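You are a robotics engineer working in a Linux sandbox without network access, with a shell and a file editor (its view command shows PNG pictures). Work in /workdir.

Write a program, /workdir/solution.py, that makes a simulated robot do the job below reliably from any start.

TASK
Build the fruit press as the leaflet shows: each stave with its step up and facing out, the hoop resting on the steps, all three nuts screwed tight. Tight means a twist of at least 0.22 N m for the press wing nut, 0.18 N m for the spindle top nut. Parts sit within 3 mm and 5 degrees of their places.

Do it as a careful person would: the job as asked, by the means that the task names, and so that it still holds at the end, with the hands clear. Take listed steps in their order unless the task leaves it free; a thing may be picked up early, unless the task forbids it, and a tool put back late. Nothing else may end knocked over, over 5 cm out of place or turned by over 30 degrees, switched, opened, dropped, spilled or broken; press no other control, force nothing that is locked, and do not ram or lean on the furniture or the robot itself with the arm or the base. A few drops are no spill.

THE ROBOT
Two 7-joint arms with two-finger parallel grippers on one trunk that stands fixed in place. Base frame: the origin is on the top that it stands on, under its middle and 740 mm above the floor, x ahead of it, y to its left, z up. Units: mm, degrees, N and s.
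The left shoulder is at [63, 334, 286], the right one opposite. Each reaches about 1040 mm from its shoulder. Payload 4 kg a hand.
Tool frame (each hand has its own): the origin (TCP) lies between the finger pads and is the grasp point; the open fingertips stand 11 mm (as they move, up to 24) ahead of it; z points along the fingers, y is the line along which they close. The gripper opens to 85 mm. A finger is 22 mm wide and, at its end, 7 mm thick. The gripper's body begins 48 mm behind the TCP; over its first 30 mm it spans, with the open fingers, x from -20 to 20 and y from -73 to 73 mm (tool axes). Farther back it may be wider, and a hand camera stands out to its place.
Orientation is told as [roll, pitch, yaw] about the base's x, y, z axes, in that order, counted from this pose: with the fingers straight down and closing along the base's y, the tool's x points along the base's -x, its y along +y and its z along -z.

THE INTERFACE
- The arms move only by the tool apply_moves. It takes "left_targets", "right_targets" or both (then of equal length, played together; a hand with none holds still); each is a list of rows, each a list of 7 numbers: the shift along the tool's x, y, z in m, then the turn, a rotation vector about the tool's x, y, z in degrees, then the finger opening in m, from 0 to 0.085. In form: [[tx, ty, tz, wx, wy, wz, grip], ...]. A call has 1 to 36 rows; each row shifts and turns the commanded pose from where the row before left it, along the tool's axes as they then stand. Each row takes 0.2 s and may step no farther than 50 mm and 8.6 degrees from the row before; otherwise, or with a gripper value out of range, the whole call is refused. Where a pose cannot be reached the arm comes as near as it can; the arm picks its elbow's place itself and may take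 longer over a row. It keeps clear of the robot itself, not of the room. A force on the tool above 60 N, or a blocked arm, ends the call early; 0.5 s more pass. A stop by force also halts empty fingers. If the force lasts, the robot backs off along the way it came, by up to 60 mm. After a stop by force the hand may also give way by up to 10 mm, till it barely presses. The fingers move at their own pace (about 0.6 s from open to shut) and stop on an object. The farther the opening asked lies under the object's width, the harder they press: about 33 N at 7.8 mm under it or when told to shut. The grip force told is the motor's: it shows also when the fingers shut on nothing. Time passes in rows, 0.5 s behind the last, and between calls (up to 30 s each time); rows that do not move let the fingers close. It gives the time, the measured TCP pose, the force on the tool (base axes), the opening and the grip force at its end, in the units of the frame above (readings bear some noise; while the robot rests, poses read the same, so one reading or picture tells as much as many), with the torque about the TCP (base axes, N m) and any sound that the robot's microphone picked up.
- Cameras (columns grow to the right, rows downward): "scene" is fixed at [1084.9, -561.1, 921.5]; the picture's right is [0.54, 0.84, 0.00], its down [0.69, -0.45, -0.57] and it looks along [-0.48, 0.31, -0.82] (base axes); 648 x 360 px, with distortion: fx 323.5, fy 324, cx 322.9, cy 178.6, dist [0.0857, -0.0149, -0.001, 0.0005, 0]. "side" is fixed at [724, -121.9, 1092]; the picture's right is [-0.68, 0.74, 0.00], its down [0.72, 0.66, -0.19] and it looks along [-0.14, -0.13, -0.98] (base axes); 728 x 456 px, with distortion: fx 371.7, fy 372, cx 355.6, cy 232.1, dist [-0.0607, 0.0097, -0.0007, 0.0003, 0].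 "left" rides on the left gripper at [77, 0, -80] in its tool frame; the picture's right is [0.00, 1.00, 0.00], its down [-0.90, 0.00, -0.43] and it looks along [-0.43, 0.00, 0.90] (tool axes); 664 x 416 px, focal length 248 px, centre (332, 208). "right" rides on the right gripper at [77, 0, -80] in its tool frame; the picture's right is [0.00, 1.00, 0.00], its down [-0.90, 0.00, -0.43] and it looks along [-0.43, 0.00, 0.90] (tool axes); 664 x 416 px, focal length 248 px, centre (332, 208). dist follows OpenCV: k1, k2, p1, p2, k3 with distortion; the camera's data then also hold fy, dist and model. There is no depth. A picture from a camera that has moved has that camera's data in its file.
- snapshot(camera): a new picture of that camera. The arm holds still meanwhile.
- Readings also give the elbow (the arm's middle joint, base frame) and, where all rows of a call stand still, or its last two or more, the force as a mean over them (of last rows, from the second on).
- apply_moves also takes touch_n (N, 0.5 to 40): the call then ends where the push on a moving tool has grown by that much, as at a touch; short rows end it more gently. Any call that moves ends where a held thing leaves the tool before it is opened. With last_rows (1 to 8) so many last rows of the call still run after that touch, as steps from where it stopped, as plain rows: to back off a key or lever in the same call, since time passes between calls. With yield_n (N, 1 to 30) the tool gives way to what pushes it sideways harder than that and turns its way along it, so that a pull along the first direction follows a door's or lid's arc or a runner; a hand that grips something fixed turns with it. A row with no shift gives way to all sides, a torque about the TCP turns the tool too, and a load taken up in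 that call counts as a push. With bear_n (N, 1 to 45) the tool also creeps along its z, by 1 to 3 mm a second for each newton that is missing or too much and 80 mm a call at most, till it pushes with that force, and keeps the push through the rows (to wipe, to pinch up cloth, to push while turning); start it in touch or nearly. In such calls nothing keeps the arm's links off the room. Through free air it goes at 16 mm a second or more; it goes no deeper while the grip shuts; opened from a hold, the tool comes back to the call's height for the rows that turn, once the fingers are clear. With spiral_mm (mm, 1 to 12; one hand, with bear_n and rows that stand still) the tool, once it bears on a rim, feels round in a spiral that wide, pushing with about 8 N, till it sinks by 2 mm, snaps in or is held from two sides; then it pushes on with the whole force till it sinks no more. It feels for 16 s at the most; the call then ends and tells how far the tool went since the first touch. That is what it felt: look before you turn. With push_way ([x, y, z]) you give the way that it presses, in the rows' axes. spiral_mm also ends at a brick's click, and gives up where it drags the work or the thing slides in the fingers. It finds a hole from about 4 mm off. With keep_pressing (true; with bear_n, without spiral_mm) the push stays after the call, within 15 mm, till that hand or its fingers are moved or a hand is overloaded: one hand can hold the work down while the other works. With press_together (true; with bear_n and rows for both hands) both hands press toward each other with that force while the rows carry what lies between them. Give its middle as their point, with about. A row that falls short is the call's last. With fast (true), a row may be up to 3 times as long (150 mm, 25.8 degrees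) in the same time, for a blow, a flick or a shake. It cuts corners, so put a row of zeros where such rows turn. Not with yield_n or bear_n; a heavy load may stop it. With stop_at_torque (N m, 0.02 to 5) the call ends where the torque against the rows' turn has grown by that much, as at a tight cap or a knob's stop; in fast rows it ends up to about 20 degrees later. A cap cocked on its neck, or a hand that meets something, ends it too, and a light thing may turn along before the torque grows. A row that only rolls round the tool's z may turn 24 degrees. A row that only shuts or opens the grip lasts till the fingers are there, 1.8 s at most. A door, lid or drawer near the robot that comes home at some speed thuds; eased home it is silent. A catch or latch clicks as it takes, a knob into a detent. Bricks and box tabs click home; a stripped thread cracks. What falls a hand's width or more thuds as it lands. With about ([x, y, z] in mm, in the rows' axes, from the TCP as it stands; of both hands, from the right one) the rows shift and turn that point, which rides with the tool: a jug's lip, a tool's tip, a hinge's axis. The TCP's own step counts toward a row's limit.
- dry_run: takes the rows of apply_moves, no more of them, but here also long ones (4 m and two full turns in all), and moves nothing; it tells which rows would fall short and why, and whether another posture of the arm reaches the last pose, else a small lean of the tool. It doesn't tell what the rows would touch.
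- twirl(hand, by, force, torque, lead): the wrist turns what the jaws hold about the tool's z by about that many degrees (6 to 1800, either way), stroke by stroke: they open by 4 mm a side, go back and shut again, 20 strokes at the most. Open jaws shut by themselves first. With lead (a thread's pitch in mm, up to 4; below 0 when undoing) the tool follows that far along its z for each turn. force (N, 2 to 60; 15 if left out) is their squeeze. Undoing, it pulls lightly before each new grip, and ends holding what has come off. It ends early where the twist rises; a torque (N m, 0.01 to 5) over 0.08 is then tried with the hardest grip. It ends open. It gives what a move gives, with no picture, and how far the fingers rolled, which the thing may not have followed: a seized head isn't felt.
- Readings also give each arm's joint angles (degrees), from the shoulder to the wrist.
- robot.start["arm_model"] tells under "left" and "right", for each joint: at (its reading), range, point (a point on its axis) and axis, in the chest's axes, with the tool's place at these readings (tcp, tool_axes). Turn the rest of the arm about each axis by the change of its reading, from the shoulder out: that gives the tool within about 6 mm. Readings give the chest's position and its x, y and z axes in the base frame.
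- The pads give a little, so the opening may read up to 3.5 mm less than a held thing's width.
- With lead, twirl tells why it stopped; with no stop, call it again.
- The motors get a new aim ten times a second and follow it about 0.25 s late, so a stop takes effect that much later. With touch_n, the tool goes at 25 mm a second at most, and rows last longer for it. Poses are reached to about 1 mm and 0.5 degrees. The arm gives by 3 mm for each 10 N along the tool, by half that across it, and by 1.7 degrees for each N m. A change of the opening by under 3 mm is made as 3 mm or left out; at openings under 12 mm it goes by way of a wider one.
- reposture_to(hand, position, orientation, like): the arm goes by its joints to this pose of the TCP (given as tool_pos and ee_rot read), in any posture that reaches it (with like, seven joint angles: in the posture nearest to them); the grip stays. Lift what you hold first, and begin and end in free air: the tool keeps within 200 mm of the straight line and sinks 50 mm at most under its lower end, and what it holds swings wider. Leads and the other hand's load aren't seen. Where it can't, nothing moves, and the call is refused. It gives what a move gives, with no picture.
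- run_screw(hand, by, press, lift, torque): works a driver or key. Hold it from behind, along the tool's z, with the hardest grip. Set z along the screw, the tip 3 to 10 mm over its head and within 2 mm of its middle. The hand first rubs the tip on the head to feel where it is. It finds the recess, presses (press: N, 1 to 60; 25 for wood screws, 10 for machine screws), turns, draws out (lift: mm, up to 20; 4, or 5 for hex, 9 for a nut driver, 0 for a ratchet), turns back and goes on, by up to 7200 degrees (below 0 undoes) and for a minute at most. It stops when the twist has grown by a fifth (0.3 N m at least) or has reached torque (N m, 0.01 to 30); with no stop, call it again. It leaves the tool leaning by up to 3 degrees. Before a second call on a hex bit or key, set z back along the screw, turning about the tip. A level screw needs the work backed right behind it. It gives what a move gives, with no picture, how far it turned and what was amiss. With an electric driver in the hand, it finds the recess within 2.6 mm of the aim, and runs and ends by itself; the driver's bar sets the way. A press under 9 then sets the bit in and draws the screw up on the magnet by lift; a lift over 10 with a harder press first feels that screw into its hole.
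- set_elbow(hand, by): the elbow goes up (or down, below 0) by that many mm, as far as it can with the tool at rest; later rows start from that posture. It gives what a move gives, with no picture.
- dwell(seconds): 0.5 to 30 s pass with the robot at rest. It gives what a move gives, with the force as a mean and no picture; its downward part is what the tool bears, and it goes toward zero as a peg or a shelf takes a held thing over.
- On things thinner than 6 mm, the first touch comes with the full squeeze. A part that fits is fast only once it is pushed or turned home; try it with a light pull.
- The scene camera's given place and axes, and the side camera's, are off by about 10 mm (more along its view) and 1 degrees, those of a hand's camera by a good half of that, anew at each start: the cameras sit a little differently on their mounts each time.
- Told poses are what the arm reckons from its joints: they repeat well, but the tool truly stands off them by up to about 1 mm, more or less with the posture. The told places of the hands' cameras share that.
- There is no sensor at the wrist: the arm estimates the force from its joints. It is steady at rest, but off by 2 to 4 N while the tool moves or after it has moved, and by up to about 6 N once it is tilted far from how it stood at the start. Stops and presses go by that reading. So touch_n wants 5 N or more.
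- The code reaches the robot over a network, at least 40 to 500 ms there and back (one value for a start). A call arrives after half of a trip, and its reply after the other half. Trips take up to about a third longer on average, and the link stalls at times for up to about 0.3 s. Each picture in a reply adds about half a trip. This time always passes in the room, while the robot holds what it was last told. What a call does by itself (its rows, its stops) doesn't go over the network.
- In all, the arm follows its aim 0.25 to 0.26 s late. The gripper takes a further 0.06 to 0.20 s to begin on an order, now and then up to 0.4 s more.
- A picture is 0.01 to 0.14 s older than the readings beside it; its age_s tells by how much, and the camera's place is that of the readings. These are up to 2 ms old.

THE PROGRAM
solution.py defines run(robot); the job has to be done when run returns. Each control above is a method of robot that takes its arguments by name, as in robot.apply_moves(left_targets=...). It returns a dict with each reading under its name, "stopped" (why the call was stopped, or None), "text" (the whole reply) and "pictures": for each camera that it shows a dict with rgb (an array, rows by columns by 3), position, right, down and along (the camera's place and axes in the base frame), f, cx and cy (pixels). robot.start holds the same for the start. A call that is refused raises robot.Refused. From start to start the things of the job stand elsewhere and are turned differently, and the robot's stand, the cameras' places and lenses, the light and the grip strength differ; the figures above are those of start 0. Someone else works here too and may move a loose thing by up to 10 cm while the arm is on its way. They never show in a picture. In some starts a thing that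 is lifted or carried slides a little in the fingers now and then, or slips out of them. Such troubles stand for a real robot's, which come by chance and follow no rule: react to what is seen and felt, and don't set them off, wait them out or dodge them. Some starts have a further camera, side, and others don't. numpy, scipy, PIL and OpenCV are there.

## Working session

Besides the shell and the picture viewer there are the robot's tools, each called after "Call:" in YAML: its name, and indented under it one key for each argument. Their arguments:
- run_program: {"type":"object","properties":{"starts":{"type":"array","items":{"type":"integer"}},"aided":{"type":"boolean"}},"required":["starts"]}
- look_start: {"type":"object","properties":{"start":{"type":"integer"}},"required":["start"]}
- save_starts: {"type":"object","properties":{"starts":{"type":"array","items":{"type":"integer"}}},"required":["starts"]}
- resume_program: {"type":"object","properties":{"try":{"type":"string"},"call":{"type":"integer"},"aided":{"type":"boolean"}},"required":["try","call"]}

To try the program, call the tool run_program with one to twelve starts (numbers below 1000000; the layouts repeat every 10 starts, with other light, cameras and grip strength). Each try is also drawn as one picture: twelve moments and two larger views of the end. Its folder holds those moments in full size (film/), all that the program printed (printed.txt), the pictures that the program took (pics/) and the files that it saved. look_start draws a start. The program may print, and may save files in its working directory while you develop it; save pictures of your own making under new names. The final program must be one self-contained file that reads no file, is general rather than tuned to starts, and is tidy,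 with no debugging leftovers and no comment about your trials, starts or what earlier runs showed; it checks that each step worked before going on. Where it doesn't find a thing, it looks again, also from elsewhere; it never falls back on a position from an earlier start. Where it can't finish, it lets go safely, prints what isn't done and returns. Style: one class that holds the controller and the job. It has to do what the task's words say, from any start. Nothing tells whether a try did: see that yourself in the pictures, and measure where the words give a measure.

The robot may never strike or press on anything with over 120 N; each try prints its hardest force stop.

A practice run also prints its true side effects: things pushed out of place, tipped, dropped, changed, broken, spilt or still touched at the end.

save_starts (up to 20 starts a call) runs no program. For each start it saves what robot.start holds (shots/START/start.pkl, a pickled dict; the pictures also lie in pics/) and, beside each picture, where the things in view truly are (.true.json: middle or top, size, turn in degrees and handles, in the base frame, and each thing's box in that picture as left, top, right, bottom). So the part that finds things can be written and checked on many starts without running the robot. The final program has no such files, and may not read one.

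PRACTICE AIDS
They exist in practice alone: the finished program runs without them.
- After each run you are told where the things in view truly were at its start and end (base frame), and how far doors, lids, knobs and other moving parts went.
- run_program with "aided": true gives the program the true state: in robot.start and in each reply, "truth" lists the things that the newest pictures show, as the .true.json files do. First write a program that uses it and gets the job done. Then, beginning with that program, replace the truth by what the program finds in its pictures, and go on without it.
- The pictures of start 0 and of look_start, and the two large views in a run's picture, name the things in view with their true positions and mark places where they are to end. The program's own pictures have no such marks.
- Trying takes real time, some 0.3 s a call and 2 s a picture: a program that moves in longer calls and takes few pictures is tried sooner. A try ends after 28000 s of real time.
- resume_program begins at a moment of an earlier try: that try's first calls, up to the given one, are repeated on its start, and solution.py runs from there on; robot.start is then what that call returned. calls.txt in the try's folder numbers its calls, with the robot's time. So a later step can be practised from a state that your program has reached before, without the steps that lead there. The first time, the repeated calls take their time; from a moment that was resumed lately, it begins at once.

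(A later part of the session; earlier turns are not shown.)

```bash
cd /workdir && sed -n 1,520p src/e_control.py
```

```text
# ---------------------------------------------------------------- the controller and the job

# A move that goes wrong raises the first of these; the second tells that no way, grip or part was found.
SETBACKS = RuntimeError, LookupError


class FruitPress:
    """Drives the robot, keeps track of where every thing lies, and builds the press.

    After a setback the part is looked for and tried again.
    """

    def __init__(self, robot):
        self.robot = robot
        self.readings = robot.start
        self.arms = {hand: make_arm(robot.start, hand) for hand in HANDS}
        self.aims = {hand: self.tool(hand) for hand in HANDS}
        self.openings = dict.fromkeys(HANDS, WIDE)
        self.mounts = {hand: find_mount(make_view(robot.start["pictures"][hand])) for hand in HANDS}
        self.tables, self.dead_ends = {}, {hand: [] for hand in HANDS}
        self.hand, self.held, self.surveyed = "right", None, False
        self.bumps, self.heeded, self.searches = 0, 0, 0
        self.base, self.rack, self.mat, self.leaflet = self.fixtures = make_fixtures()
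        self.ring = make_ring()
        self.staves = [make_stave(self.rack, berth) for berth in RACK_SLOTS]
        self.upper_parts = [make_hoop(), make_plunger(), make_beam(self.rack), make_wing_nut(-POST_X),
                            make_wing_nut(POST_X), make_bar(), make_top_nut()]
        self.parts = [self.ring, *self.staves, *self.upper_parts]
        self.stand = make_thing("robot", stand_shape(self.arms.values()))
        self.stand.pose = np.eye(4)
        self.things = [self.stand, *self.fixtures, *self.parts]

    # ------------------------------------------------------------ readings and plain moves

    def reading(self, name, hand=None):
        return np.array(self.readings[f"{hand or self.hand}_{name}"], float)

    def tool(self, hand=None):
        roll, pitch, yaw = self.reading("ee_rot", hand)
        return shift(*self.reading("tool_pos", hand)) @ turn(Z, yaw) @ turn(Y, pitch) @ turn(X, roll) @ DOWN

    @property
    def aim(self):
        return self.aims[self.hand]

    @property
    def arm(self):
        return self.arms[self.hand]

    def call(self, control, **arguments):
        try:
            reply = getattr(self.robot, control)(**arguments)
        except self.robot.Refused as refusal:
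            raise RuntimeError(f"the robot refused: {refusal}") from refusal
        if "right_tool_pos" in reply:
            self.readings = reply
            if self.held:
                self.held.pose = self.tool() @ self.held.in_hand
        return reply

    def play(self, way, openings=None, **options):
        """Send the tool through these poses, one a row. Tells whether all rows ran."""
        openings = np.broadcast_to(self.openings[self.hand] if openings is None else openings, len(way))
        start = self.aim
        steps = [inverse(A) @ B for A, B in zip([start, *way], way)]
        rows = [[*map(float, S[:3, 3] / 1000), *map(float, rotation_vector(S)), float(opening) / 1000]
                for S, opening in zip(steps, openings)]
        for first in range(0, len(rows), 36):
            reply = self.call("apply_moves", **{f"{self.hand}_targets": rows[first:first + 36]}, **options)
            last = min(first + 36, len(rows)) - 1
            self.aims[self.hand], self.openings[self.hand] = way[last], float(openings[last])
            if reply["stopped"] or "out of reach" in reply["text"]:
                self.aims[self.hand] = tool = self.tool()
                if "on the row's line" in reply["text"]:
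                    line = through(start, way, stride=0.25, angle=0.25)
                    self.aims[self.hand] = min(line, key=lambda T: sum(apart(T, tool)))
                return False
        return True

    def take_bearings(self):
        """In free air, go by where the tool truly stands: the sum of its rows drifts off that."""
        self.aims[self.hand] = self.tool()

    def slide(self, *poses, speed=120.0, **options):
        """Straight through these poses, at this many mm a second."""
        return self.play(through(self.aim, poses, stride=speed / 5), **options)

    def rise(self, height):
        return self.slide(within_reach(self.arm, lifted(self.aim, height)[None], NEAREST, FARTHEST)[0])

    def set_fingers(self, opening):
        return self.play([self.aim], opening)

    def squeeze(self, grip):
        """Shut the fingers hard. Tells whether they hold a thing of the grip's width, or with a rough grip of any."""
        shut = self.set_fingers(0 if grip.rough else max(grip.width - 11, 0))
        if grip.rough:
            grip.width = max(float(self.reading("finger_gap")), 4)
        return shut and self.gripping(grip.width)

    def holding(self):
        return self.reading("finger_force") > 8 and self.reading("finger_gap") > 1.5

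    def gripping(self, width):
        return self.holding() and -4.5 < self.reading("finger_gap") - width < 2.5

    # ------------------------------------------------------------ keeping clear

    def remoteness(self, points):
        """How far the points lie beyond the part of the table where the work is done."""
        if not self.surveyed:
            return np.full(points.shape[:-1], np.inf)
        centres = [thing.pose[:2, 3] for thing in (self.base, self.rack, self.mat)]
        return np.min([np.hypot(points[..., 0] - x, points[..., 1] - y) for x, y in centres], axis=0) - WORK_RADIUS

    def gaps(self, balls, ignore=(), enough=20.0):
        """For each set of balls, its least distance to the table, the things on it and what may stand unseen."""
        heights = balls[..., 2]
        room = np.minimum(heights, np.maximum(heights - UNSEEN_HEIGHT, -self.remoteness(balls))) - balls[..., 3]
        return np.minimum(room.min(axis=1), self.thing_gaps(balls, ignore, enough))

    def thing_gaps(self, balls, ignore, enough):
        things = [t for t in self.things if t.pose is not None and not any(t is u for u in (self.held, *ignore))]
        return np.min([np.full(len(balls), enough), *(gaps_to(t.shape, t.pose, balls, enough) for t in things)], axis=0)

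    def load_balls(self):
        """The working hand and what it holds, in the tool's frame."""
        balls = hand_balls(self.reading("finger_gap"))
        if self.held:
            balls = np.vstack([balls, place_balls(self.held.in_hand[None], outline_balls(self.held.shape))[0]])
        return balls

    def arm_gaps(self, hand, postures):
        """How far the arm keeps from the things, from its own hand and from the other arm, once that is idle."""
        def arm_and_hand(arm, postures):
            outline = np.array([(0, 0, z, 75) for z in (-40, -150, -250)] + [(60, 0, -130, 55)], float)
            return np.hstack([arm_balls(arm, postures), place_balls(arm_chain(arm, postures)[0], outline)])

        def between(A, B):
            return np.min([np.linalg.norm(A[..., :3] - ball[:, None, :3], axis=2) - A[..., 3] - ball[:, None, 3]
                           for ball in B.transpose(1, 0, 2)], axis=(0, 2))

        other = self.arms[OTHER[hand]]
        idle = self.reading("joint angles", OTHER[hand])[None] if hand == self.hand else rest_posture(other)
        mine = arm_and_hand(self.arms[hand], postures)
        return np.min([self.gaps(mine[:, 2:18], enough=30), self.thing_gaps(mine[:, :2], [self.stand], 30),
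                       between(mine[:, :9], mine[:, 18:]) - 10, between(mine, arm_and_hand(other, idle))], axis=0)

    def find_route(self, goal, then=(), swivel=np.inf):
        """A clear way of rows to the goal and on through `then`, that ends with the elbow swivelled no farther."""
        def clear(way):
            poses = through(start, way, stride=14, angle=4)
            away = (np.linalg.norm(poses[:, None, :2, 3] - ends[:, :2, 3], axis=2)
                    + 60 * np.linalg.norm(poses[:, None, :3, :3] - ends[:, :3, :3], axis=(2, 3)))
            return (self.gaps(place_balls(poses, balls)) >= np.minimum(margins + 0.2 * away, 14).min(axis=1)).all()

        arm, start, balls, posture = self.arm, self.aim, self.load_balls(), self.reading("joint angles")
        ends = np.array([start, goal])
        spans = np.linalg.norm(stretch(arm, ends), axis=1)
        margins = np.clip(self.gaps(place_balls(ends, balls)) - 1.5, (-np.inf, -1), 8)
        least_leeway = min(4, leeway(arm, posture[None])[0] - 1)
        least_gap = min(8, self.arm_gaps(self.hand, posture[None])[0] - 6)
        detours = [(ends[:, 2, 3].max() + rise, aside) for aside in (0, 120, -120) for rise in (0, 45, 90, 140, 200, 270)]
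        for (height, aside), long_way in product([(None, 0), *detours], (False, True)):
            if height is None:
                way = blend(start, goal, long_way=long_way)
            else:
                A, B = (lifted(T, height - T[2, 3]) for T in ends)
                level_leg = blend(A, B, long_way=long_way)
                bow = np.sin(np.linspace(0, np.pi, len(level_leg) + 1)[1:, None])
                level_leg[:, :3, 3] += aside * bow * unit(np.cross(Z, B[:3, 3] - A[:3, 3]))
                way = np.concatenate([blend(start, A), level_leg, blend(B, goal)])
            way = within_reach(arm, way, min(NEAREST + 15, *spans), max(FARTHEST - 15, *spans))
            way = through(start, [*way[:-1], goal], stride=48, angle=8.4)
            postures = track(arm, posture, [*way, *through(goal, [goal, *then])])
            if (leeway(arm, postures).min() > least_leeway and abs(postures[-1, 2]) < swivel
                    and self.arm_gaps(self.hand, postures).min() > least_gap and clear(way)):
                return way
        return None

    def swing_to(self, posture):
        """Go by the joints to this posture, if that way is clear."""
        postures = np.linspace(self.reading("joint angles"), posture, 40)
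        tools = arm_chain(self.arm, postures)[0]
        if (leeway(self.arm, postures[-1:])[0] < 5 or self.arm_gaps(self.hand, postures).min() < 8
                or self.gaps(place_balls(tools, self.load_balls()), enough=30).min() < 25):
            return False
        goal = tools[-1]
        angles = Rotation.from_matrix((goal @ DOWN)[:3, :3]).as_euler("ZYX", degrees=True)[::-1]
        try:
            reply = self.call("reposture_to", hand=self.hand, position=goal[:3, 3].tolist(),
                              orientation=angles.tolist(), like=posture.tolist())
        except RuntimeError:
            return False
        self.check_arrival(not reply["stopped"])
        return True

    def raised(self, pose, height):
        """The pose, raised to this height at least and well within the arm's reach."""
        return within_reach(self.arm, lifted(pose, max(0, height - pose[2, 3]))[None], 300, 690)[0]

    def check_arrival(self, arrived):
        self.take_bearings()
        if not arrived:
            reason = self.readings["stopped"] or "out of reach"
            self.bumps += "force" in reason or "blocked" in reason
            raise RuntimeError(f"the hand was stopped on its way ({reason})")

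    def run_route(self, way):
        """Follow a way through free air; slowly, once the hand has met something there."""
        self.check_arrival(self.play(through(self.aim, way, stride=16, angle=3) if self.bumps else way))

    def withdraw(self, height=None):
        """Raise the hand to this height, or else take it to its rest, as far as there is a clear way."""
        if height or not self.swing_to(rest_posture(self.arm)[0]):
            way = self.find_route(self.raised(self.aim, height) if height else rest_pose(self.arm))
            if way is not None:
                self.run_route(way)

    def travel(self, goal, opening=None, then=()):
        """Go to the goal through free air, in a posture from which the poses `then` can be reached."""
        def swing_above_goal(height):
            last, *back = [*then[::-1], goal, self.raised(goal, height)]
            return self.swing_to(track(self.arm, elbow_up(self.arm, last[None])[0], through(last, back))[-1])

        self.take_bearings()
        if opening is not None and opening < self.openings[self.hand]:
            self.set_fingers(opening)
        way = self.find_route(goal, then, 35 if len(then) else 55)
        for height, swivel in ((150, 35), (250, 45), (340, 60), (420, 90), (None, 60), (None, 90)):
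            if way is None:
                if not any(swing_above_goal(h) for h in (180, 260, 340, 420)):
                    self.withdraw(height)
                way = self.find_route(goal, then, swivel)
        if way is None:
            raise LookupError("found no clear way for the hand")
        self.run_route(way)
        if opening is not None and opening > self.openings[self.hand]:
            self.set_fingers(opening)

    def change_to(self, hand):
        """Put the working hand out of the way and go on with this one."""
        if hand != self.hand:
            self.travel(rest_pose(self.arm))
            self.swing_to(rest_posture(self.arm)[0])
            self.hand = hand

    # ------------------------------------------------------------ keeping track of the things

    def riders(self, thing):
        return [rider for rider in self.parts if rider.carrier is thing]

    def loaded(self, thing):
        """The shape of the thing and all that rides on it."""
        riders = [moved(rider.shape, rider.berth) for rider in self.riders(thing)]
        return join(thing.shape, *riders) if riders else thing.shape

    def set_pose(self, thing, pose):
        thing.pose = pose
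        if thing.carrier:
            thing.berth = inverse(thing.carrier.pose) @ pose
        for rider in self.riders(thing):
            rider.pose = None if pose is None else pose @ rider.berth

    def known(self, thing):
        """All else whose place is known."""
        return [t for t in self.things if t.pose is not None and t is not thing and t.carrier is not thing]

    def others(self, thing):
        return [(t.shape, t.pose) for t in self.known(thing)]

    def outline(self, things, margin):
        """Points that ring these things at this distance, seen from above."""
        points = np.vstack([corners(thing.shape, thing.pose)[:, :2] for thing in things])
        return (points[ConvexHull(points).vertices, None] + circle(margin, 8)).reshape(-1, 2)

    def settle(self, part, pose):
        """The pose, made level and set on what lies beneath where it very nearly is so, and not below the ground."""
        middle, axis = middle_of(part, pose), max((*pose[:3, :3].T, *-pose[:3, :3].T), key=lambda axis: axis[2])
        if angle_between(axis, Z) < 2.5:
            pose = about(middle, turn(swing(axis, Z))) @ pose
        points = corners(part.shape, pose)
        foot = points[:, 2].min()
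        on_mat = any(outside(corners(mat.shape, mat.pose), middle) < -part.radius for mat in (self.rack, self.mat))
        ground = MAT_TOP * on_mat
        for z in (ground, MAT_TOP, BLOCK_TOP, PAN_FLOOR):
            feet = np.array([[(x, y, z, 0) for x, y, height in points if height < foot + 1]])
            if foot < ground or abs(foot - z) < 2.5 and abs(self.gaps(feet, self.parts)[0]) < 0.3:
                return lifted(pose, z - foot)
        return pose

    def refit(self, thing, views, spread, reaches=(5, 3, 2, 1.5), axes=None, least=SEEN):
        """Bring the thing's pose in line with these views. Tells whether they show it there."""
        result = fit(self.loaded(thing), thing.pose, views, spread, reaches, self.others(thing), axes)
        if result.share > least:
            self.set_pose(thing, result.pose)
        return result.share > least

    # ------------------------------------------------------------ looking and finding

    def view_of(self, reply, hand):
        view = make_view(reply["pictures"][hand], self.mounts[hand], self.tables.get(hand))
        mask_fingers(view, self.reading("finger_gap", hand))
        return view

    def look(self):
        return self.view_of(self.call("snapshot", camera=self.hand), self.hand)

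    def viewpoints(self, hand, point, eyes, views):
        """Tool poses that put the hand's camera at these eyes, each with its merit, the best first."""
        arm = self.arms[hand]
        tools = np.array([frame(eye, point - eye, heading(a)) for eye in eyes for a in range(0, 360, 30)])
        tools = tools @ turn(X, -6) @ inverse(CAMERA)
        spans = np.linalg.norm(stretch(arm, tools), axis=1)
        tools = tools[(tools[:, 2, 2] < -0.45) & (spans > NEAREST + 10) & (spans < FARTHEST)]
        if not len(tools):
            return []
        postures = elbow_up(arm, tools)
        sides = unit((tools @ CAMERA)[:, :3, 3] - point)
        merit = 40 * sides[:, 2] - 0.06 * np.abs(postures - self.reading("joint angles", hand)).sum(axis=1)
        for view in views:
            merit -= 130 * np.maximum(0.68 - np.linalg.norm(sides - unit(view.pose[:3, 3] - point), axis=1), 0)
        clear = ((leeway(arm, postures) > 12) & (self.arm_gaps(hand, postures) > 20)
                 & (self.gaps(place_balls(tools, hand_balls(WIDE)), enough=30) > 25))
        return [Record(hand=hand, pose=tools[i], merit=merit[i] - (0 if hand == self.hand else 25))
                for i in sorted(np.nonzero(clear)[0], key=lambda i: -merit[i])[:3]]

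    def peek(self, thing, point, reach, views=()):
        """Look at this point of the thing from about this far, and from another side than these views did."""
        sides = np.array([turn(heading(a), slant)[:3, 2] for a in range(0, 360, 30) for slant in (8, 22, 36, 50)])
        for eyes in (point + factor * reach * sides for factor in (1, 1.3, 1.7, 2.2)):
            for s, T in self.others(thing):
                free = [not hidden(s, T, eye, point[None])[0] for eye in eyes]
                eyes = eyes[free] if sum(free) > 3 else eyes
            places = [place for hand in HANDS for place in self.viewpoints(hand, point, eyes, views)]
            for place in sorted(places, key=lambda place: -place.merit):
                try:
                    self.change_to(place.hand)
                    self.travel(place.pose, WIDE)
                    return self.look()
                except LookupError as setback:
                    print(f"Looking from elsewhere: {setback}.")
        raise LookupError("found no place to look from")

    def two_views(self, thing, point, reach):
        first = self.peek(thing, point, reach)
        return [first, self.peek(thing, point, reach, [first])]

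    def overview(self, hand, count=6, slew=0.0):
        """Pictures of the table from high above."""
        self.change_to(hand)
        self.withdraw(400)
        views = []
        for pose in overview_poses(self.arm, slew)[:count]:
            try:
                self.travel(pose, None if self.held else WIDE)
                views.append(self.look())
            except LookupError as setback:
                print(f"Leaving out a picture: {setback}.")
        return views

    def find_fixtures(self, views, least=FOUND):
        """Find the base, the rack, the mat and the leaflet. Each stays where it was, unless it is clearly elsewhere."""
        stays = [(thing, thing.pose, 0.0 if thing.pose is None else
                  fit(self.loaded(thing), thing.pose, views, (2, 2, 0, 0, 0, 1), (3, 2, 1.5)).share)
                 for thing in self.fixtures]
        stays = [(thing, pose, share) for thing, pose, share in stays if share < FOUND]
        for thing, _, _ in stays:
            self.set_pose(thing, None)
        for thing, pose, share in stays:
            area = circle(650, x=500) if self.base.pose is None else self.outline([self.base], 450)
            known = [t for t in self.known(thing) if t is not self.held]
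            fits = [match(thing, self.loaded(thing), point, thing.rests, views, self.others(thing))
                    for point in sightings(thing, views, area, thing.middle[2:], known)[:3]]
            fits = [result for result in fits if result.share > max(least, share + 0.1)
                    and (pose is None or distance(middle_of(thing, result.pose), middle_of(thing, pose)) < 160)]
            self.set_pose(thing, likeliest(fits).pose if fits else pose)

    def sightings_of(self, part, views, area, heights):
        """Where the part's colour shows in this area: only on the table, near the work and within reach."""
        top, shoulders = self.outline([self.stand, *self.fixtures], 130), [arm.points[1] for arm in self.arms.values()]
        return [point for point in sightings(part, views, top if area is None else area, heights, self.known(part))
                if outside(top, point) < 0 and self.remoteness(point) < -60
                and any(distance(point, s) < ARM_LENGTH and point[0] > s[0] - 120 for s in shoulders)]

    def find_parts(self, views, wanted=None):
        """Get leads to all the parts that lie loose within reach. For the wanted one, weigh every sighting."""
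        loose = [part for part in self.parts if not part.carrier and part is not self.held]
        for part in loose:
            part.pose, part.sure = None, False
        for part in loose:
            fits = []
            for point in self.sightings_of(part, views, None, heights_of(part))[:12]:
                fits.append(match(part, part.shape, point, part.rests, views, self.others(part)))
                if fits[-1].share > CLEAR and part is not wanted:
                    break
            fits.sort(key=lambda result: 2 / np.sqrt(result.count + 1) - result.share)
            part.leads = [self.settle(part, result.pose) for result in fits[:4]]
            part.pose = part.leads[0] if fits and fits[0].share > FOUND else None

    def calibrate(self, views):
        """Settle how each hand's camera sits and what the table looks like to it, and find the fixtures."""
        def remount(hand, mount):
            self.mounts[hand] = mount
            for view in views[hand]:
                view.pose, view.table = view.told @ mount, self.tables[hand]

        for hand in HANDS:
            self.tables[hand] = table_shade(views[hand])
            remount(hand, middle_pose([self.mounts[hand], *map(find_mount, views[hand])]))
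        self.find_fixtures(views["right"] + views["left"])
        landmarks = [thing for thing in (self.base, self.rack) if thing.pose is not None]
        for hand in HANDS * 2 if landmarks else ():
            for thing in landmarks:
                self.refit(thing, views["right"] + views["left"], (3, 3, 0, 0, 0, 1), (3, 2, 1.5))
            scene = join(*[moved(self.loaded(thing), thing.pose) for thing in landmarks])
            remount(hand, trim_mount(self.mounts[hand], views[hand], scene))

    def first_survey(self):
        """Raise both hands, look over the table with each, and find all the things."""
        views = {hand: [self.view_of(self.robot.start, hand)] for hand in HANDS}
        for self.hand in HANDS[::-1]:
            self.travel(self.raised(self.aim, 400))
        for hand, count in (("left", 4), ("right", 6)):
            views[hand] += self.overview(hand, count)
        self.calibrate(views)
        views = views["right"] + views["left"]
        for slew, least in ((15, FOUND), (-15, SEEN), (None, None)):
            missing = [thing.name for thing in self.fixtures if thing.pose is None]
            if not missing:
                self.surveyed = True
                return self.find_parts(views)
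            if slew:
                views = self.overview("left", 5, slew) + self.overview("right", 5, slew) or views
                self.find_fixtures(views, least)
        raise LookupError(f"cannot find the {' and the '.join(missing)}")

    def survey(self, wanted=None, thorough=False):
        """Look over the table again; to be thorough, with both hands and also from closer by."""
        views = self.overview(self.hand, slew=15 * thorough)
        if thorough:
            views += self.overview(OTHER[self.hand])
        if not views:
            raise LookupError("got no picture of the table")
        self.find_fixtures(views)
        for thing in (self.rack, self.base, self.mat) if thorough else ():
            views += self.two_views(thing, middle_of(thing), 300)
        self.find_parts(views, wanted)

    def recognise(self, part, lead, views):
        """The part's best fit in these close views: at the lead, or else where its colour shows round there."""
        def best_match(point, *fits):
            for turns in (part.rests, part.tumbles):
                near = match(part, part.shape, point, turns, views, others)
                tipped = [turn(heading(a), lean) @ shift(*-near.pose[:3, 3]) @ near.pose
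                          for a in range(0, 360, 45) for lean in (5, 11)]
                fits += near, match(part, part.shape, middle_of(part, near.pose), tipped, views, others)
                if likeliest(fits).share > CLEAR and part.girth > 20:
                    break
            return likeliest(fits)

        def in_seat(result):
            return distance(result.pose[:3, 3], (self.base.pose @ part.seat)[:3, 3]) < 9

        point, others = middle_of(part, lead), self.others(part)
        at_lead = fit(part.shape, lead, views, (3, 3, 2, 5, 5, 5), others=others)
        best = best_match(point, at_lead if in_seat(at_lead) else weighed(part, at_lead, views, others))
        if in_seat(best) and best.share > (FOUND if part.name == "stave" else SEEN):
            best.share = max(best.share, CLEAR)
        if best.share < CLEAR:
            points = self.sightings_of(part, views, circle(130, 24, *point[:2]), [*heights_of(part), 40])
            best = likeliest([best, *map(best_match, points[:2])])
        return best

    def examine(self, part, lead, again=True):
        """Look closely for the part at or near the lead. Tells whether it is there."""
        part.carrier, part.pose, point = None, lead, middle_of(part, lead)
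        part.views = self.two_views(part, point, min(115 + np.ptp(corners(part.shape), axis=0).max(), 260))
        best = self.recognise(part, lead, part.views)
        astray = distance(middle_of(part, best.pose), point)
        if again and best.share > SEEN and astray > 25:
            return self.examine(part, self.settle(part, best.pose), False)
        part.sure = best.share > (FOUND if astray < 25 + part.slack else CLEAR) and astray < 80
        part.pose = self.settle(part, best.pose) if part.sure else None
        return part.sure

    def locate(self, part):
        """Follow the leads to the part, and get new ones while it is not found."""
        for thorough in (False, True, None):
            while part.leads:
                if self.examine(part, part.leads.pop(0)):
                    part.leads = []
                    return
            if thorough is not None:
                self.survey(part, thorough)
                part.leads = [part.pose] if part.carrier else part.leads
        self.searches += 1
        raise LookupError("it is nowhere to be seen")

    def doubt(self, part):
        """After several tries in vain, see first whether the part is not rather somewhere else."""
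        here, part.tries = part.pose, part.tries + 1
        self.survey(part, True)
        part.leads = [lead for lead in part.leads if distance(lead[:3, 3], here[:3, 3]) > 30] + [here]

    # ------------------------------------------------------------ choosing grips

    def rate_grips(self, hand, part, poses, grips, lift):
        """How well each grip suits the part at each pose, when the hand comes and goes straight up and down."""
        arm = self.arms[hand]
        tools = (poses[:, None] @ np.array([grip.pose for grip in grips])).reshape(-1, 4, 4)
        which_pose, which_grip = np.divmod(np.arange(len(tools)), len(grips))
        tilts = np.degrees(np.arccos(np.clip(-tools[:, 2, 2], -1, 1)))
        live = np.nonzero(tilts < 73)[0]
        for height in (0, lift):
            span = np.linalg.norm(stretch(arm, lifted(tools[live], height)), axis=1)
            live = live[(span > NEAREST) & (span < FARTHEST)]
        scores = np.full(len(tools), -np.inf)
```

```bash
cd /workdir && sed -n 520,1044p src/e_control.py; cat src/z_run.py
```

```text
        scores = np.full(len(tools), -np.inf)
        for some in np.array_split(live, len(live) // 3000 + 1) if len(live) else ():
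            postures = [elbow_up(arm, tools[some])]
            for height in np.linspace(0, lift, int(lift / 50) + 2)[1:]:
                postures.append(follow(arm, postures[-1], lifted(tools[some], height)))
            free = np.min([leeway(arm, q) for q in postures], axis=0)
            clear = (free > 7) & (self.arm_gaps(hand, postures[0]) > 20)
            scores[some[clear]] = np.minimum(free[clear], 30) * 0.08
        scores -= np.array([grip.cost for grip in grips])[which_grip] + tilts * 0.025
        for dead_end in self.dead_ends[hand]:
            scores -= 2.5 * (np.linalg.norm((tools - dead_end) * (60, 60, 60, 1), axis=(1, 2)) < 45)
        room = np.full(len(tools), 5.0)
        for width, opening in {(grip.width, grip.opening) for grip in grips}:
            alike = np.array([(grip.width, grip.opening) == (width, opening) for grip in grips])[which_grip]
            alike = np.nonzero(alike & (scores > -np.inf))[0]
            shut, closing, wide = (hand_balls(gap) for gap in (width, width + 4, opening))
            rising = [(height, wide, 0.5) for height in np.linspace(0, lift, int(lift / 14) + 2)]
            for some in np.array_split(alike, len(alike) // 1500 + 1):
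                for height, balls, from_part in [(0, shut, None), (0, closing, -0.3), *rising]:
                    some = some[room[some] > 1.5]
                    raised = lifted(tools[some], height)
                    if balls is not closing:
                        room[some] = np.minimum(room[some], self.gaps(place_balls(raised, balls), [part], 5))
                    if from_part is not None and height < 60:
                        local = place_balls(inverse(poses)[which_pose[some]] @ raised, balls)
                        room[some[gaps_to(part.shape, np.eye(4), local, 2) < from_part]] = 0
        return np.where(room > 1.5, scores + np.sqrt(np.maximum(room, 0)) * 2 - 4.5, -np.inf).reshape(len(poses), -1)

    def rate_places(self, hand, part, places, usable, lift=LIFT):
        """For each place and usable grip, the best score among the part's twins, and that twin's pose."""
        poses = np.array(places)[:, None] @ part.twins
        scores = np.full((*poses.shape[:2], len(part.grips)), -np.inf)
        grips = [grip for grip, use in zip(part.grips, usable) if use]
        for some in np.array_split(np.arange(len(poses)), min(scores.size // 50000 + 1, len(poses))) if grips else ():
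            rated = self.rate_grips(hand, part, poses[some].reshape(-1, 4, 4), grips, lift)
            scores[np.ix_(some, range(len(part.twins)), usable)] = rated.reshape(len(some), len(part.twins), -1)
        scores -= 0 if hand == self.hand else 2.5
        return Record(scores=scores.max(axis=1), poses=poses[np.arange(len(poses))[:, None], scores.argmax(axis=1)])

    def rate_spots(self, part, points, heights):
        """How far each point lies from the things at these heights, and from where each arm works at ease."""
        balls = np.array([[(x, y, z, 0) for z in heights] for x, y, _ in points])
        spans = np.array([np.linalg.norm(points[:, :2] - arm.points[1, :2], axis=1) for arm in self.arms.values()])
        return self.thing_gaps(balls, [part], 130), np.maximum(np.abs(spans - 480) - 60, 0)

    def spots(self, part):
        """Bare places amid the things on the table, where a part can be set down and gripped anew."""
        outline = np.vstack([(0, 0), self.outline([self.rack, self.mat, self.leaflet], 0)])
        points = grid(450, 20) + self.base.pose[:3, 3]
        points = points[outside(outline, points) < -15]
        room, unease = self.rate_spots(part, points, (4, 60, 120))
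        merit = np.where(room > part.radius + 12, room, -np.inf) - np.linalg.norm(points - part.pose[:3, 3], axis=1) / 50
        return points[list({int((merit - 0.4 * u).argmax()) for u in (*unease, unease.max(axis=0))})]

    def stops(self, part):
        """The poses in which the part can be laid by, and what each of them costs."""
        cradles = [self.rack.pose @ T for T in part.cradles]
        cradles = [T for T in cradles if self.gaps(np.array([[(*T[:2, 3], 45, 20)]]), [part, self.rack])[0] > 15]
        places = np.array(cradles + [shift(*spot) @ stand for spot in self.spots(part) for stand in part.stands])
        costs = [angle_between(T[:3, 2], Z) / 8 + (10 if i >= len(cradles) else 0) for i, T in enumerate(places)]
        return places, np.array(costs)

    def plan_rough(self, part):
        """The best move that takes the part, gripped anyhow, out of a tight corner to a bare place."""
        grips, moves = rough_grips(part), [Record(score=-np.inf)]
        lying = shift(*middle_of(part) * (-1, -1, 0)) @ part.pose
        places = np.array([grounded(part.shape, shift(*spot) @ R @ lying, height)
                           for spot in self.spots(part) for R in spun(45) for height in (1, 6)])
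        for hand in HANDS if grips else ():
            picks = self.rate_grips(hand, part, part.pose[None], grips, LIFT)[0] - (hand != self.hand)
            best = np.argsort(-picks)[:12]
            scores = picks[best] + self.rate_grips(hand, part, places, [grips[i] for i in best], LIFT) / 4
            where, g = np.unravel_index(scores.argmax(), scores.shape)
            moves.append(Record(score=scores.max(), hand=hand, grip=grips[best[g]], final=False, source=part.pose,
                                target=places[where]))
        return max(moves, key=lambda move: move.score)

    def plan_push(self, part):
        """The best push that brings the part away from tall things, into reach, and no nearer to the table's edge."""
        middle, skin, moves = middle_of(part), outline_balls(part.shape, 3), [Record(score=-np.inf)]
        top, toward = self.outline([self.stand, *self.fixtures], 0), unit(self.spots(part)[0] - middle)
        for way in map(heading, range(0, 360, 20)):
            poses = np.array([shift(*length * way) @ part.pose for length in np.linspace(0, PUSH, 5)])
            ends = np.array([middle, middle + (PUSH + part.radius / 2) * way])
            gaps = self.gaps(place_balls(lifted(poses, 3), skin), [part])
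            room, unease = self.rate_spots(part, ends, (30, 60, 120))
            gain = np.diff(np.minimum(room, 60) - 0.4 * unease.min(axis=0))[0]
            if gain < -5 or gaps.min() < min(gaps[0], 1) - 1 or np.diff(np.maximum(outside(top, ends), -15)) > 0:
                continue
            grips = push_grips(part, way)
            for hand in HANDS:
                best = [grips[i] for i in np.argsort(-self.rate_grips(hand, part, poses[:1], grips, LIFT)[0])[:60]]
                scores = self.rate_grips(hand, part, poses, best, LIFT).min(axis=0)
                merit = gain / 8 + way @ toward - (hand != self.hand)
                moves.append(Record(score=scores.max() + merit, hand=hand, grip=best[scores.argmax()],
                                    source=part.pose, target=poses[-1]))
        return max(moves, key=lambda move: move.score)

    def plan_proper(self, part):
        """The best move toward the part's seat: straight there, or to a stop on the way for a new grip."""
        def best_move(places, worths, final):
            scores = np.array([picks[hand].scores + places[hand].scores + worths for hand in HANDS])
            h, where, g = np.unravel_index(scores.argmax(), scores.shape)
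            return Record(score=scores.max(), hand=HANDS[h], grip=part.grips[g], final=final,
                          source=picks[HANDS[h]].poses[0, g], target=places[HANDS[h]].poses[where, g])

        def usable(rated, worths):
            """For each hand, the best few grips of each kind."""
            scores = {hand: (rated[hand].scores + worths).max(axis=0) for hand in HANDS}
            few = max(3, 200 // (kinds.max() + 1))
            return {hand: np.array([score > -np.inf and (scores[hand][kinds == kind] > score).sum() < few
                                    for score, kind in zip(scores[hand], kinds)]) for hand in HANDS}

        def rate(places, usable, lift=LIFT):
            return {hand: self.rate_places(hand, part, places, usable[hand], lift) for hand in HANDS}

        ways = np.array([(grip.width, *grip.pose[:3, 2], *grip.pose[:3, 0]) for grip in part.grips]).round(2)
        kinds = np.unique(ways, axis=0, return_inverse=True)[1].ravel()
        finals = dict.fromkeys(HANDS, np.array([grip.final for grip in part.grips]))
        anyhow = dict.fromkeys(HANDS, np.ones(len(part.grips), bool))
        picks = rate([part.pose], anyhow)
        ease = max(picks[hand].scores.max() for hand in HANDS)
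        if ease == -np.inf:
            return Record(score=ease)
        seat = lifted(self.base.pose @ part.seat, part.release)
        goals = rate(seat @ spun(30 if part.torque else 180, 180), finals, part.lift)
        move, worths = best_move(goals, 0, True), 0
        places, costs = self.stops(part) if move.score < -7 else ((), ())
        if len(places):
            stops = rate(places, usable(picks, 0))
            for _ in range(3):
                onward = rate(places, usable(goals, worths))
                worths = np.max([(onward[hand].scores + (goals[hand].scores + worths).max(axis=0)).max(axis=1)
                                 for hand in HANDS], axis=0)[:, None] - costs[:, None]
                move = max(move, best_move(stops, worths, False), key=lambda move: move.score)
                best = np.argsort(-worths[:, 0])[:8]
                if move.score > -np.inf:
                    break
                goals, worths = rate(places[best], anyhow), worths[best]
        return move

    def plan(self, part):
        """A move by a proper grip, or else a makeshift; every third try in vain begins with one of those."""
        if is_round(part) and abs(part.pose[2, 2]) < 0.9:
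            part.pose = self.settle(part, frame(part.pose[:3, 3], part.pose[:3, 2], np.cross(Z, part.pose[:3, 2])))
        makeshifts = [self.plan_rough, self.plan_push]
        part.tries += 1
        first = [] if part.tries % 3 else [makeshifts[1 - part.tries % 2]]
        for planner in dict.fromkeys([*first, self.plan_proper, *makeshifts]):
            move = planner(part)
            if move.score > -np.inf:
                return move
        part.sure, part.leads = False, [part.pose]
        raise LookupError("no grip brings it to its place")

    def deal_staves(self):
        """Give each slot the stave that a hand can best bring to it. Returns them in the order of the slots."""
        def scores(stave, lift):
            finals = np.array([grip.final for grip in stave.grips])
            return [self.rate_places(hand, stave, [stave.pose], finals, lift).scores[0] for hand in HANDS]

        picks, sets, seats = [scores(stave, LIFT) for stave in self.staves], [], self.ring.seat @ SLOTS
        for stave, seat in zip(self.staves, seats):
            stave.pose = self.base.pose @ seat
            sets.append(scores(stave, stave.lift))
        self.set_pose(self.rack, self.rack.pose)
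        best = (np.array(sets)[:, None] + np.array(picks)).max(axis=(2, 3))
        staves = [self.staves[i] for i in linear_sum_assignment(np.exp(-np.maximum(best, -30) / 2))[1]]
        for stave, seat in zip(staves, seats):
            stave.seat = seat
        return staves

    # ------------------------------------------------------------ taking, carrying and setting down

    def grasp(self, at, grip):
        """Go down to this tool pose with open fingers and shut them. Tells whether they hold something."""
        arrived = self.slide(lifted(at, LIFT), at, touch_n=10) or distance(self.aim[:3, 3], at[:3, 3]) < 3
        if arrived and self.squeeze(grip):
            return True
        self.set_fingers(grip.opening)
        self.rise(45)
        return False

    def approach(self, part, move):
        """Bring the hand over the part and see that it lies as it should. Returns the tool pose for the grip."""
        at = move.source @ move.grip.pose
        self.change_to(move.hand)
        self.set_pose(part, move.source)
        self.travel(within_reach(self.arm, lifted(at, 55)[None], NEAREST, FARTHEST)[0], move.grip.opening, then=[at])
        view, earlier, axes = self.look(), part.views, shift(*middle_of(part))
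        part.sure, part.views = False, []
        if part.carrier and not self.refit(part.carrier, [view], (3, 3, 0, 0, 0, 1)):
            raise RuntimeError("the rack is not where it was seen")
        if earlier:
            result = fit(part.shape, part.pose, [view, *earlier], (3, 3, 2, 5, 5, 5), others=self.others(part), axes=axes)
            if result.share > CLEAR:
                part.pose = self.settle(part, result.pose)
                part.sure = angle_between(part.pose[2, :3], move.source[2, :3]) > 6
            if part.sure:
                raise RuntimeError("it leans otherwise than it seemed to")
        spin = 0 if is_round(part) and abs(part.pose[2, 2]) > 0.9 else 3
        if not self.refit(part, [view], (3, 3, 0.2, 1, 1, spin), axes=axes):
            part.leads = [] if part.carrier else [part.pose]
            raise RuntimeError("it is not where it was seen")
        part.leads = [part.pose]
        return part.pose @ move.grip.pose

    def push(self, part, move):
        at, way = self.approach(part, move), (move.target - move.source)[:3, 3]
        if self.slide(lifted(at, LIFT), at, touch_n=8):
            self.slide(shift(*way) @ at, touch_n=10)
            part.pose = shift(*(self.aim - at)[:2, 3]) @ part.pose
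            part.leads = [part.pose]
            self.slide(shift(*-3 * unit(way)) @ self.aim)
        self.rise(45)

    def fetch(self, part, move):
        """Take the part and lift it."""
        grip, at = move.grip, self.approach(part, move)
        if not self.grasp(at, grip):
            raise RuntimeError("the fingers did not get hold of it")
        off = inverse(self.tool()) @ at
        part.in_hand = shift(off[0, 3], 0, off[2, 3]) @ turn(Y, rotation_vector(off)[1]) @ inverse(grip.pose)
        self.held, part.carrier, part.grip, part.source = part, None, grip, part.pose
        if not self.slide(lifted(at, LIFT)):
            raise RuntimeError("it did not come up with the hand")
        self.check_hold(self.look())
        part.tries = 0

    def check_hold(self, view):
        """See how the part lies in the fingers. That it slid has to show clearly, that it swung or twisted more so."""
        if not self.holding():
            raise RuntimeError("it slipped out of the fingers")
        part, tool, gap = self.held, self.tool(), float(self.reading("finger_gap"))
        shifted = 0 if self.gripping(part.grip.width) else part.grip.width - gap
        level = np.cross(Z, tool[:3, 1])
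        axes, others = frame(tool[:3, 3], np.cross(level, tool[:3, 1]), level), self.others(part)
        tips = shift(*(fingertip(gap) - 5) * tool[:3, 2]) @ axes
        firm, loose, free = (0.6, 0.4, 1, 0.6, 0.15, 0.5), (0.6, 0.4, 2, 0.7, 2.5, 0.7), (2, 0.6, 2, 3, 2, 2)
        slides, nudges = (np.array([*product(xs, both_ways(shifted / 2), zs)]) @ axes[:3, :3].T for xs, zs in (
            (both_ways(0, 1), np.arange(-4.5, 30 if shifted else 21, 1.5)), (both_ways(0, 2, 4, 6), (-2, 0, 2, 4))))
        swings = [about(tool[:3, 3], turn(tool[:3, 1], angle)) @ part.pose for angle in range(-24, 25, 3)]
        twists = [tips @ turn(angles) @ inverse(tips) @ part.pose
                  for angles in product(both_ways(0, 3, 7, 12, 18), both_ways(0, 4), both_ways(0, 3, 6))]
        kept = fit(part.shape, part.pose, [view], firm, (5, 3, 2, 1.5), others, axes)
        slid = search(part.shape, [part.pose], slides, [view], 2, firm, others, 1, axes)
        swung = search(part.shape, swings, slides, [view], 2, loose, others, 4, axes)
        twisted = search(part.shape, twists, nudges, [view], 2, free, others, 4, tips)
        merits = [kept.share, slid.share - 0.05, swung.share - 0.15, (twisted.share - 0.17) * (twisted.share > 0.4)]
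        best = (kept, slid, swung, twisted)[np.argmax(merits)]
        if best.share > SEEN:
            part.pose, part.in_hand = best.pose, inverse(tool) @ best.pose
        if shifted:
            part.grip = Record(**{**vars(part.grip), "width": gap})
            if best.share < CLEAR or part.torque:
                raise RuntimeError("it has shifted in the fingers")

    def carry_to(self, pose):
        """The tool pose that brings the held part to this pose."""
        return pose @ inverse(self.held.in_hand)

    def let_go(self, pose, height):
        """Open the fingers and rise, leaving the part at about this pose."""
        part, self.held = self.held, None
        part.pose, part.leads = pose, [pose]
        self.set_fingers(part.grip.opening)
        self.rise(height)

    def set_down(self, target):
        berth = inverse(self.rack.pose) @ target
        self.travel(self.carry_to(lifted(target, LIFT)), then=[self.carry_to(target)])
        view = self.look()
        self.check_hold(view)
        self.refit(self.rack, [view], (1, 1, 0, 0, 0, 0.3))
        target = self.rack.pose @ berth
        self.slide(self.carry_to(lifted(target, 15)), self.carry_to(lifted(target, -3)), touch_n=6)
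        self.let_go(target, 40)

    def recover(self, part):
        """After a setback: put back what the fingers still hold or note where it fell, and see what they met."""
        if self.held and self.holding():
            self.rise(LIFT)
            self.set_down(part.source)
        elif self.held:
            self.let_go(grounded(part.shape, part.pose, MAT_TOP), LIFT)
        if self.bumps > self.heeded:
            self.heeded = self.bumps
            self.find_fixtures(self.overview(self.hand) or [self.look()])
            if part.sure and not part.carrier:
                part.sure, part.leads = False, [part.pose]

    # ------------------------------------------------------------ fitting the parts

    def align(self, part):
        """In one picture, see the held part and the press round its seat. Tells whether the press is there."""
        self.take_bearings()
        view = self.look()
        self.check_hold(view)
        if not self.refit(self.base, [view], (3, 3, 0, 0, 0, 1), (8, 5, 3, 2, 1.5)):
            return False
        spot = lifted(part.seat, part.first_touch)
        near = cropped(self.loaded(self.base), spot[:3, 3], part.radius + 45)
        result = fit(near, self.base.pose, [view], (1, 1, 0, 0, 0, 0.3), (3, 2, 1.5), self.others(self.base),
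                     self.base.pose @ spot)
        if result.share > SEEN:
            self.set_pose(self.base, result.pose)
        return True

    def press(self, goal, height):
        """Lower the held part toward the goal, slowly at this height. Returns how far above the goal it stops."""
        def left():
            return self.held.pose[2, 3] - goal[2, 3]

        above, below, home = (self.carry_to(lifted(goal, z)) for z in (height + 6, height - 5, -2))
        if not self.play([*blend(self.aim, above, 5), *blend(above, below, 2), *blend(below, home, 5)], touch_n=7):
            stop = left()
            nudged = min(stop - 7, height)
            ran = self.slide(self.carry_to(lifted(goal, max(nudged, -2))), speed=10, touch_n=11)
            if ran and nudged > -2 and left() < stop - 2.5:
                self.slide(home, touch_n=11)
        return left()

    def lower(self, berth):
        """Lower the held part into its seat. Wherever it lands too high, lift it, look again and aim a little aside."""
        part = self.held
        asides = [0 * X, 0 * X] + [1.2 * r * heading(a + 45 * (r - 1)) for r in (1, 2) for a in range(0, 360, 90 // r)]
        centre, height, tried = np.zeros(3), part.first_touch, 0
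        while tried < len(asides):
            swivel = turn(Z, (0, 1, -1)[tried % 3] * (2.5 if part.name == "bar" else 0))
            goal = self.base.pose @ berth @ shift(*centre + asides[tried]) @ swivel
            if self.gaps(place_balls(self.carry_to(goal)[None], hand_balls(part.grip.width)))[0] < -1.5:
                break
            reached = self.press(goal, height)
            if reached < min(4, part.first_touch / 3):
                return True
            if reached > part.first_touch + 1:
                part.in_hand = inverse(self.tool()) @ lifted(part.pose, part.first_touch - reached)
            if reached < height - 4:
                centre, height, tried = centre + asides[tried], reached, 0
            tried += 1
            self.slide(lifted(self.aim, 7), speed=40)
            if not self.align(part):
                break
        return False

    def land(self, berth):
        """Set the held nut on its stud, rubbing it round on the tip till it drops on."""
        nut, goal, gap = self.held, self.base.pose @ berth, self.reading("finger_gap")
        self.slide(self.carry_to(lifted(goal, nut.first_touch + 4)), speed=60)
        for radius in (1.2, 2.0, 2.8, None):
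            self.slide(self.carry_to(goal), touch_n=6, speed=12)
            height = nut.pose[2, 3] - goal[2, 3]
            if abs(self.reading("finger_gap") - gap) > 1.2:
                return False
            if height < nut.first_touch - 5 or not radius:
                return 2.5 < height < nut.first_touch - 5
            pressed = lifted(self.aim, -1.5)
            rubs = [shift(*radius * min(1, 0.4 + a / 600) * heading(a)) @ pressed for a in range(0, 720, 40)]
            self.play([pressed, *rubs, pressed])

    def first_of_stroke(self, tools):
        """Which of these tool poses leaves the wrist the most room for half a turn."""
        return np.abs(elbow_up(self.arm, np.array(tools) @ turn(Z, 90))[:, 6]).argmin()

    def fit_in(self, part, target):
        """Carry the held part over the press and lower it into its seat, or a nut onto its stud."""
        if part.torque:
            targets = target @ spun(10)
            target = targets[self.first_of_stroke(self.carry_to(targets))]
        berth = inverse(self.base.pose) @ target
        for _ in range(3):
            at = self.carry_to(self.base.pose @ berth)
            self.travel(lifted(at, part.lift), then=[at, *stroke(at)] if part.torque else [at])
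            if not self.align(part):
                self.survey()
                continue
            self.slide(self.carry_to(lifted(self.base.pose @ berth, part.first_touch + 18)),
                       self.carry_to(lifted(self.base.pose @ berth, part.first_touch + 8)), speed=80)
            self.align(part)
            if self.land(berth) if part.torque else self.lower(berth):
                return self.base.pose @ berth
            if not self.slide(lifted(self.aim, berth[2, 3] + part.lift - part.pose[2, 3]), speed=60):
                break
        raise RuntimeError("it does not go into its place")

    def run_down(self, nut):
        """Turn the nut that the fingers hold by half turns, till it resists. Returns how high it then stands."""
        grip, seat = turning_grip(nut), (self.base.pose @ nut.seat)[:3, 3]
        height = nut.pose[2, 3] - seat[2]
        start = frame(seat + grip.pose[:3, 3], -Z, self.aim[:3, 0])
        for _ in range(int(2 * height / THREAD_PITCH) + 6):
            way = [about(seat, turn(Z, -a)) @ self.aim for a in np.linspace(0, 180, 23)[1:]]
            if not self.play(way, stop_at_torque=0.3) or not self.gripping(grip.width):
                break
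            height = max(height - THREAD_PITCH / 2, 0)
            back = [lifted(start, height) @ turn(Z, a) for a in np.linspace(180, 0, 16)]
            way = [self.aim, *blend(self.aim, back[0]), *back[1:], back[-1]]
            if not self.play(way, [grip.opening] * (len(way) - 1) + [grip.width - 11]) or not self.gripping(grip.width):
                break
        self.set_fingers(grip.opening)
        self.slide(frame(seat + grip.pose[:3, 3] + height * Z, -Z, self.aim[:3, 0]))
        nut.pose = frame(seat + height * Z, Z, self.aim[:3, 1])

    def wedge_tight(self, nut):
        """Shut the fingers aslant on the wings, which turns the nut on with about twice the twist that it needs.

        It is tight if that stalls the fingers; otherwise they push the wings aside and come to rest on the hub.
        """
        opening, step = turning_grip(nut).opening, -55
        for _ in range(6):
            if not self.slide(self.aim @ turn(Z, step)):
                break
            self.set_fingers(6)
            gap, stalled = self.reading("finger_gap"), self.reading("finger_force") > 20
            self.set_fingers(opening)
            slant = np.degrees(np.arctan2(gap / 2 - 2.4, 11))
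            nut.pose = frame(nut.pose[:3, 3], Z, (self.aim @ turn(Z, -slant))[:3, 0])
            if stalled and 21 < gap < 34:
                return True
            step = 20 if gap <= 21 else -18
        return False

    def twirl_tight(self, nut):
        for by in (90, 360, 720):
            reply = self.call("twirl", hand=self.hand, by=by, force=30, lead=THREAD_PITCH, torque=nut.torque)
            self.aims[self.hand], self.openings[self.hand] = self.tool(), float(self.reading("finger_gap"))
            if "rose to the torque asked for" in reply["text"] or reply["stopped"]:
                break
        self.set_fingers(turning_grip(nut).opening)
        return "rose to the torque asked for" in reply["text"]

    def screw(self, nut):
        """Run the nut that the fingers hold down its stud, and tighten it."""
        self.held = None
        self.run_down(nut)
        nut.tight = self.twirl_tight(nut) if is_round(nut) else self.wedge_tight(nut)
        nut.sure, nut.leads = nut.tight and not is_round(nut), [nut.pose]
        self.rise(45)

    def take_up_turning(self, nut):
        """Grip a nut that sits on its stud."""
        grip, nut.sure, nut.leads = turning_grip(nut), False, [nut.pose]
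        upright = frame((*(self.base.pose @ nut.seat)[:2, 3], nut.pose[2, 3]), Z, nut.pose[:3, 0])
        tools = upright @ nut.twins @ grip.pose
        at = tools[self.first_of_stroke(tools)]
        self.travel(lifted(at, LIFT), grip.opening, then=[at, *stroke(at)])
        if not self.grasp(at, grip):
            raise RuntimeError("the fingers did not get hold of it")

    def misplaced(self, part):
        """How far the part is from its seat: sideways, upward, and in degrees of tilt."""
        seat = self.base.pose @ part.seat
        off = middle_of(part) - middle_of(part, seat)
        return np.hypot(*off[:2]), off[2], min(angle_between(T[:3, 2], Z) for T in part.pose @ part.twins)

    def advance(self, part):
        """Take the part one move nearer to being in its place."""
        if part.tries % 5 == 4 and part.pose is not None and not part.carrier:
            self.doubt(part)
        if not part.sure:
            self.locate(part)
        aside, above, tilt = self.misplaced(part)
        if max(aside, abs(above)) < 3 and tilt < 5 and part.tight:
            part.carrier = self.base
            self.set_pose(part, min(self.base.pose @ part.seat @ part.twins, key=lambda T: sum(apart(T, part.pose)))
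                          if not part.torque else frame((self.base.pose @ part.seat)[:3, 3], Z, part.pose[:3, 0]))
        elif part.torque and aside < 5 and abs(above) < part.first_touch:
            self.take_up_turning(part)
            self.screw(part)
        else:
            part.tight = not part.torque
            move = self.plan(part)
            dead_ends = self.dead_ends[move.hand]
            dead_ends.append(move.source @ move.grip.pose)
            if not move.grip.width:
                return self.push(part, move)
            self.fetch(part, move)
            dead_ends[-1] = move.target @ move.grip.pose
            if not move.final:
                self.set_down(move.target)
            elif part.torque:
                self.fit_in(part, move.target)
                self.screw(part)
            else:
                self.let_go(lifted(self.fit_in(part, move.target), -part.release), 55)
                part.sure = self.refit(part, [self.look()], (1, 1, 1, 1, 1, 0), least=FOUND)
                part.sure = part.sure and max(np.abs(self.misplaced(part))) < 3
            dead_ends.pop()

    def install(self, part):
        """Work on the part till it is in its place, or there is no hope of that. Tells which."""
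        self.dead_ends = {hand: [] for hand in HANDS}
        self.bumps = self.heeded = self.searches = 0
        for _ in range(30):
            try:
                self.recover(part)
                self.advance(part)
            except SETBACKS as setback:
                print(f"Setback with the {part.name}: {setback}.")
            if part.carrier is self.base or max(self.bumps, self.searches) > 2:
                break
        return part.carrier is self.base

    # ------------------------------------------------------------ the job

    def clear_away(self):
        """Set down whatever is still held, and take the hand out of the way."""
        if self.held:
            self.slide(grounded(self.held.shape, self.held.pose) @ inverse(self.held.in_hand), touch_n=6)
            self.let_go(self.held.pose, 55)
        self.travel(rest_pose(self.arm))

    def build(self):
        try:
            self.first_survey()
            if not (self.install(self.ring) and all(map(self.install, [*self.deal_staves(), *self.upper_parts]))):
                print("Giving up.")
        except SETBACKS as trouble:
            print(f"Giving up: {trouble}.")
        try:
            self.clear_away()
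        except SETBACKS as trouble:
            print(f"The hand is not back at rest: {trouble}.")
        left = [part.name for part in self.parts if part.carrier is not self.base]
        print(f"Not in place: {', '.join(left)}." if left else "The press is built and its three nuts are tight.")


def run(robot):
    FruitPress(robot).build()
```

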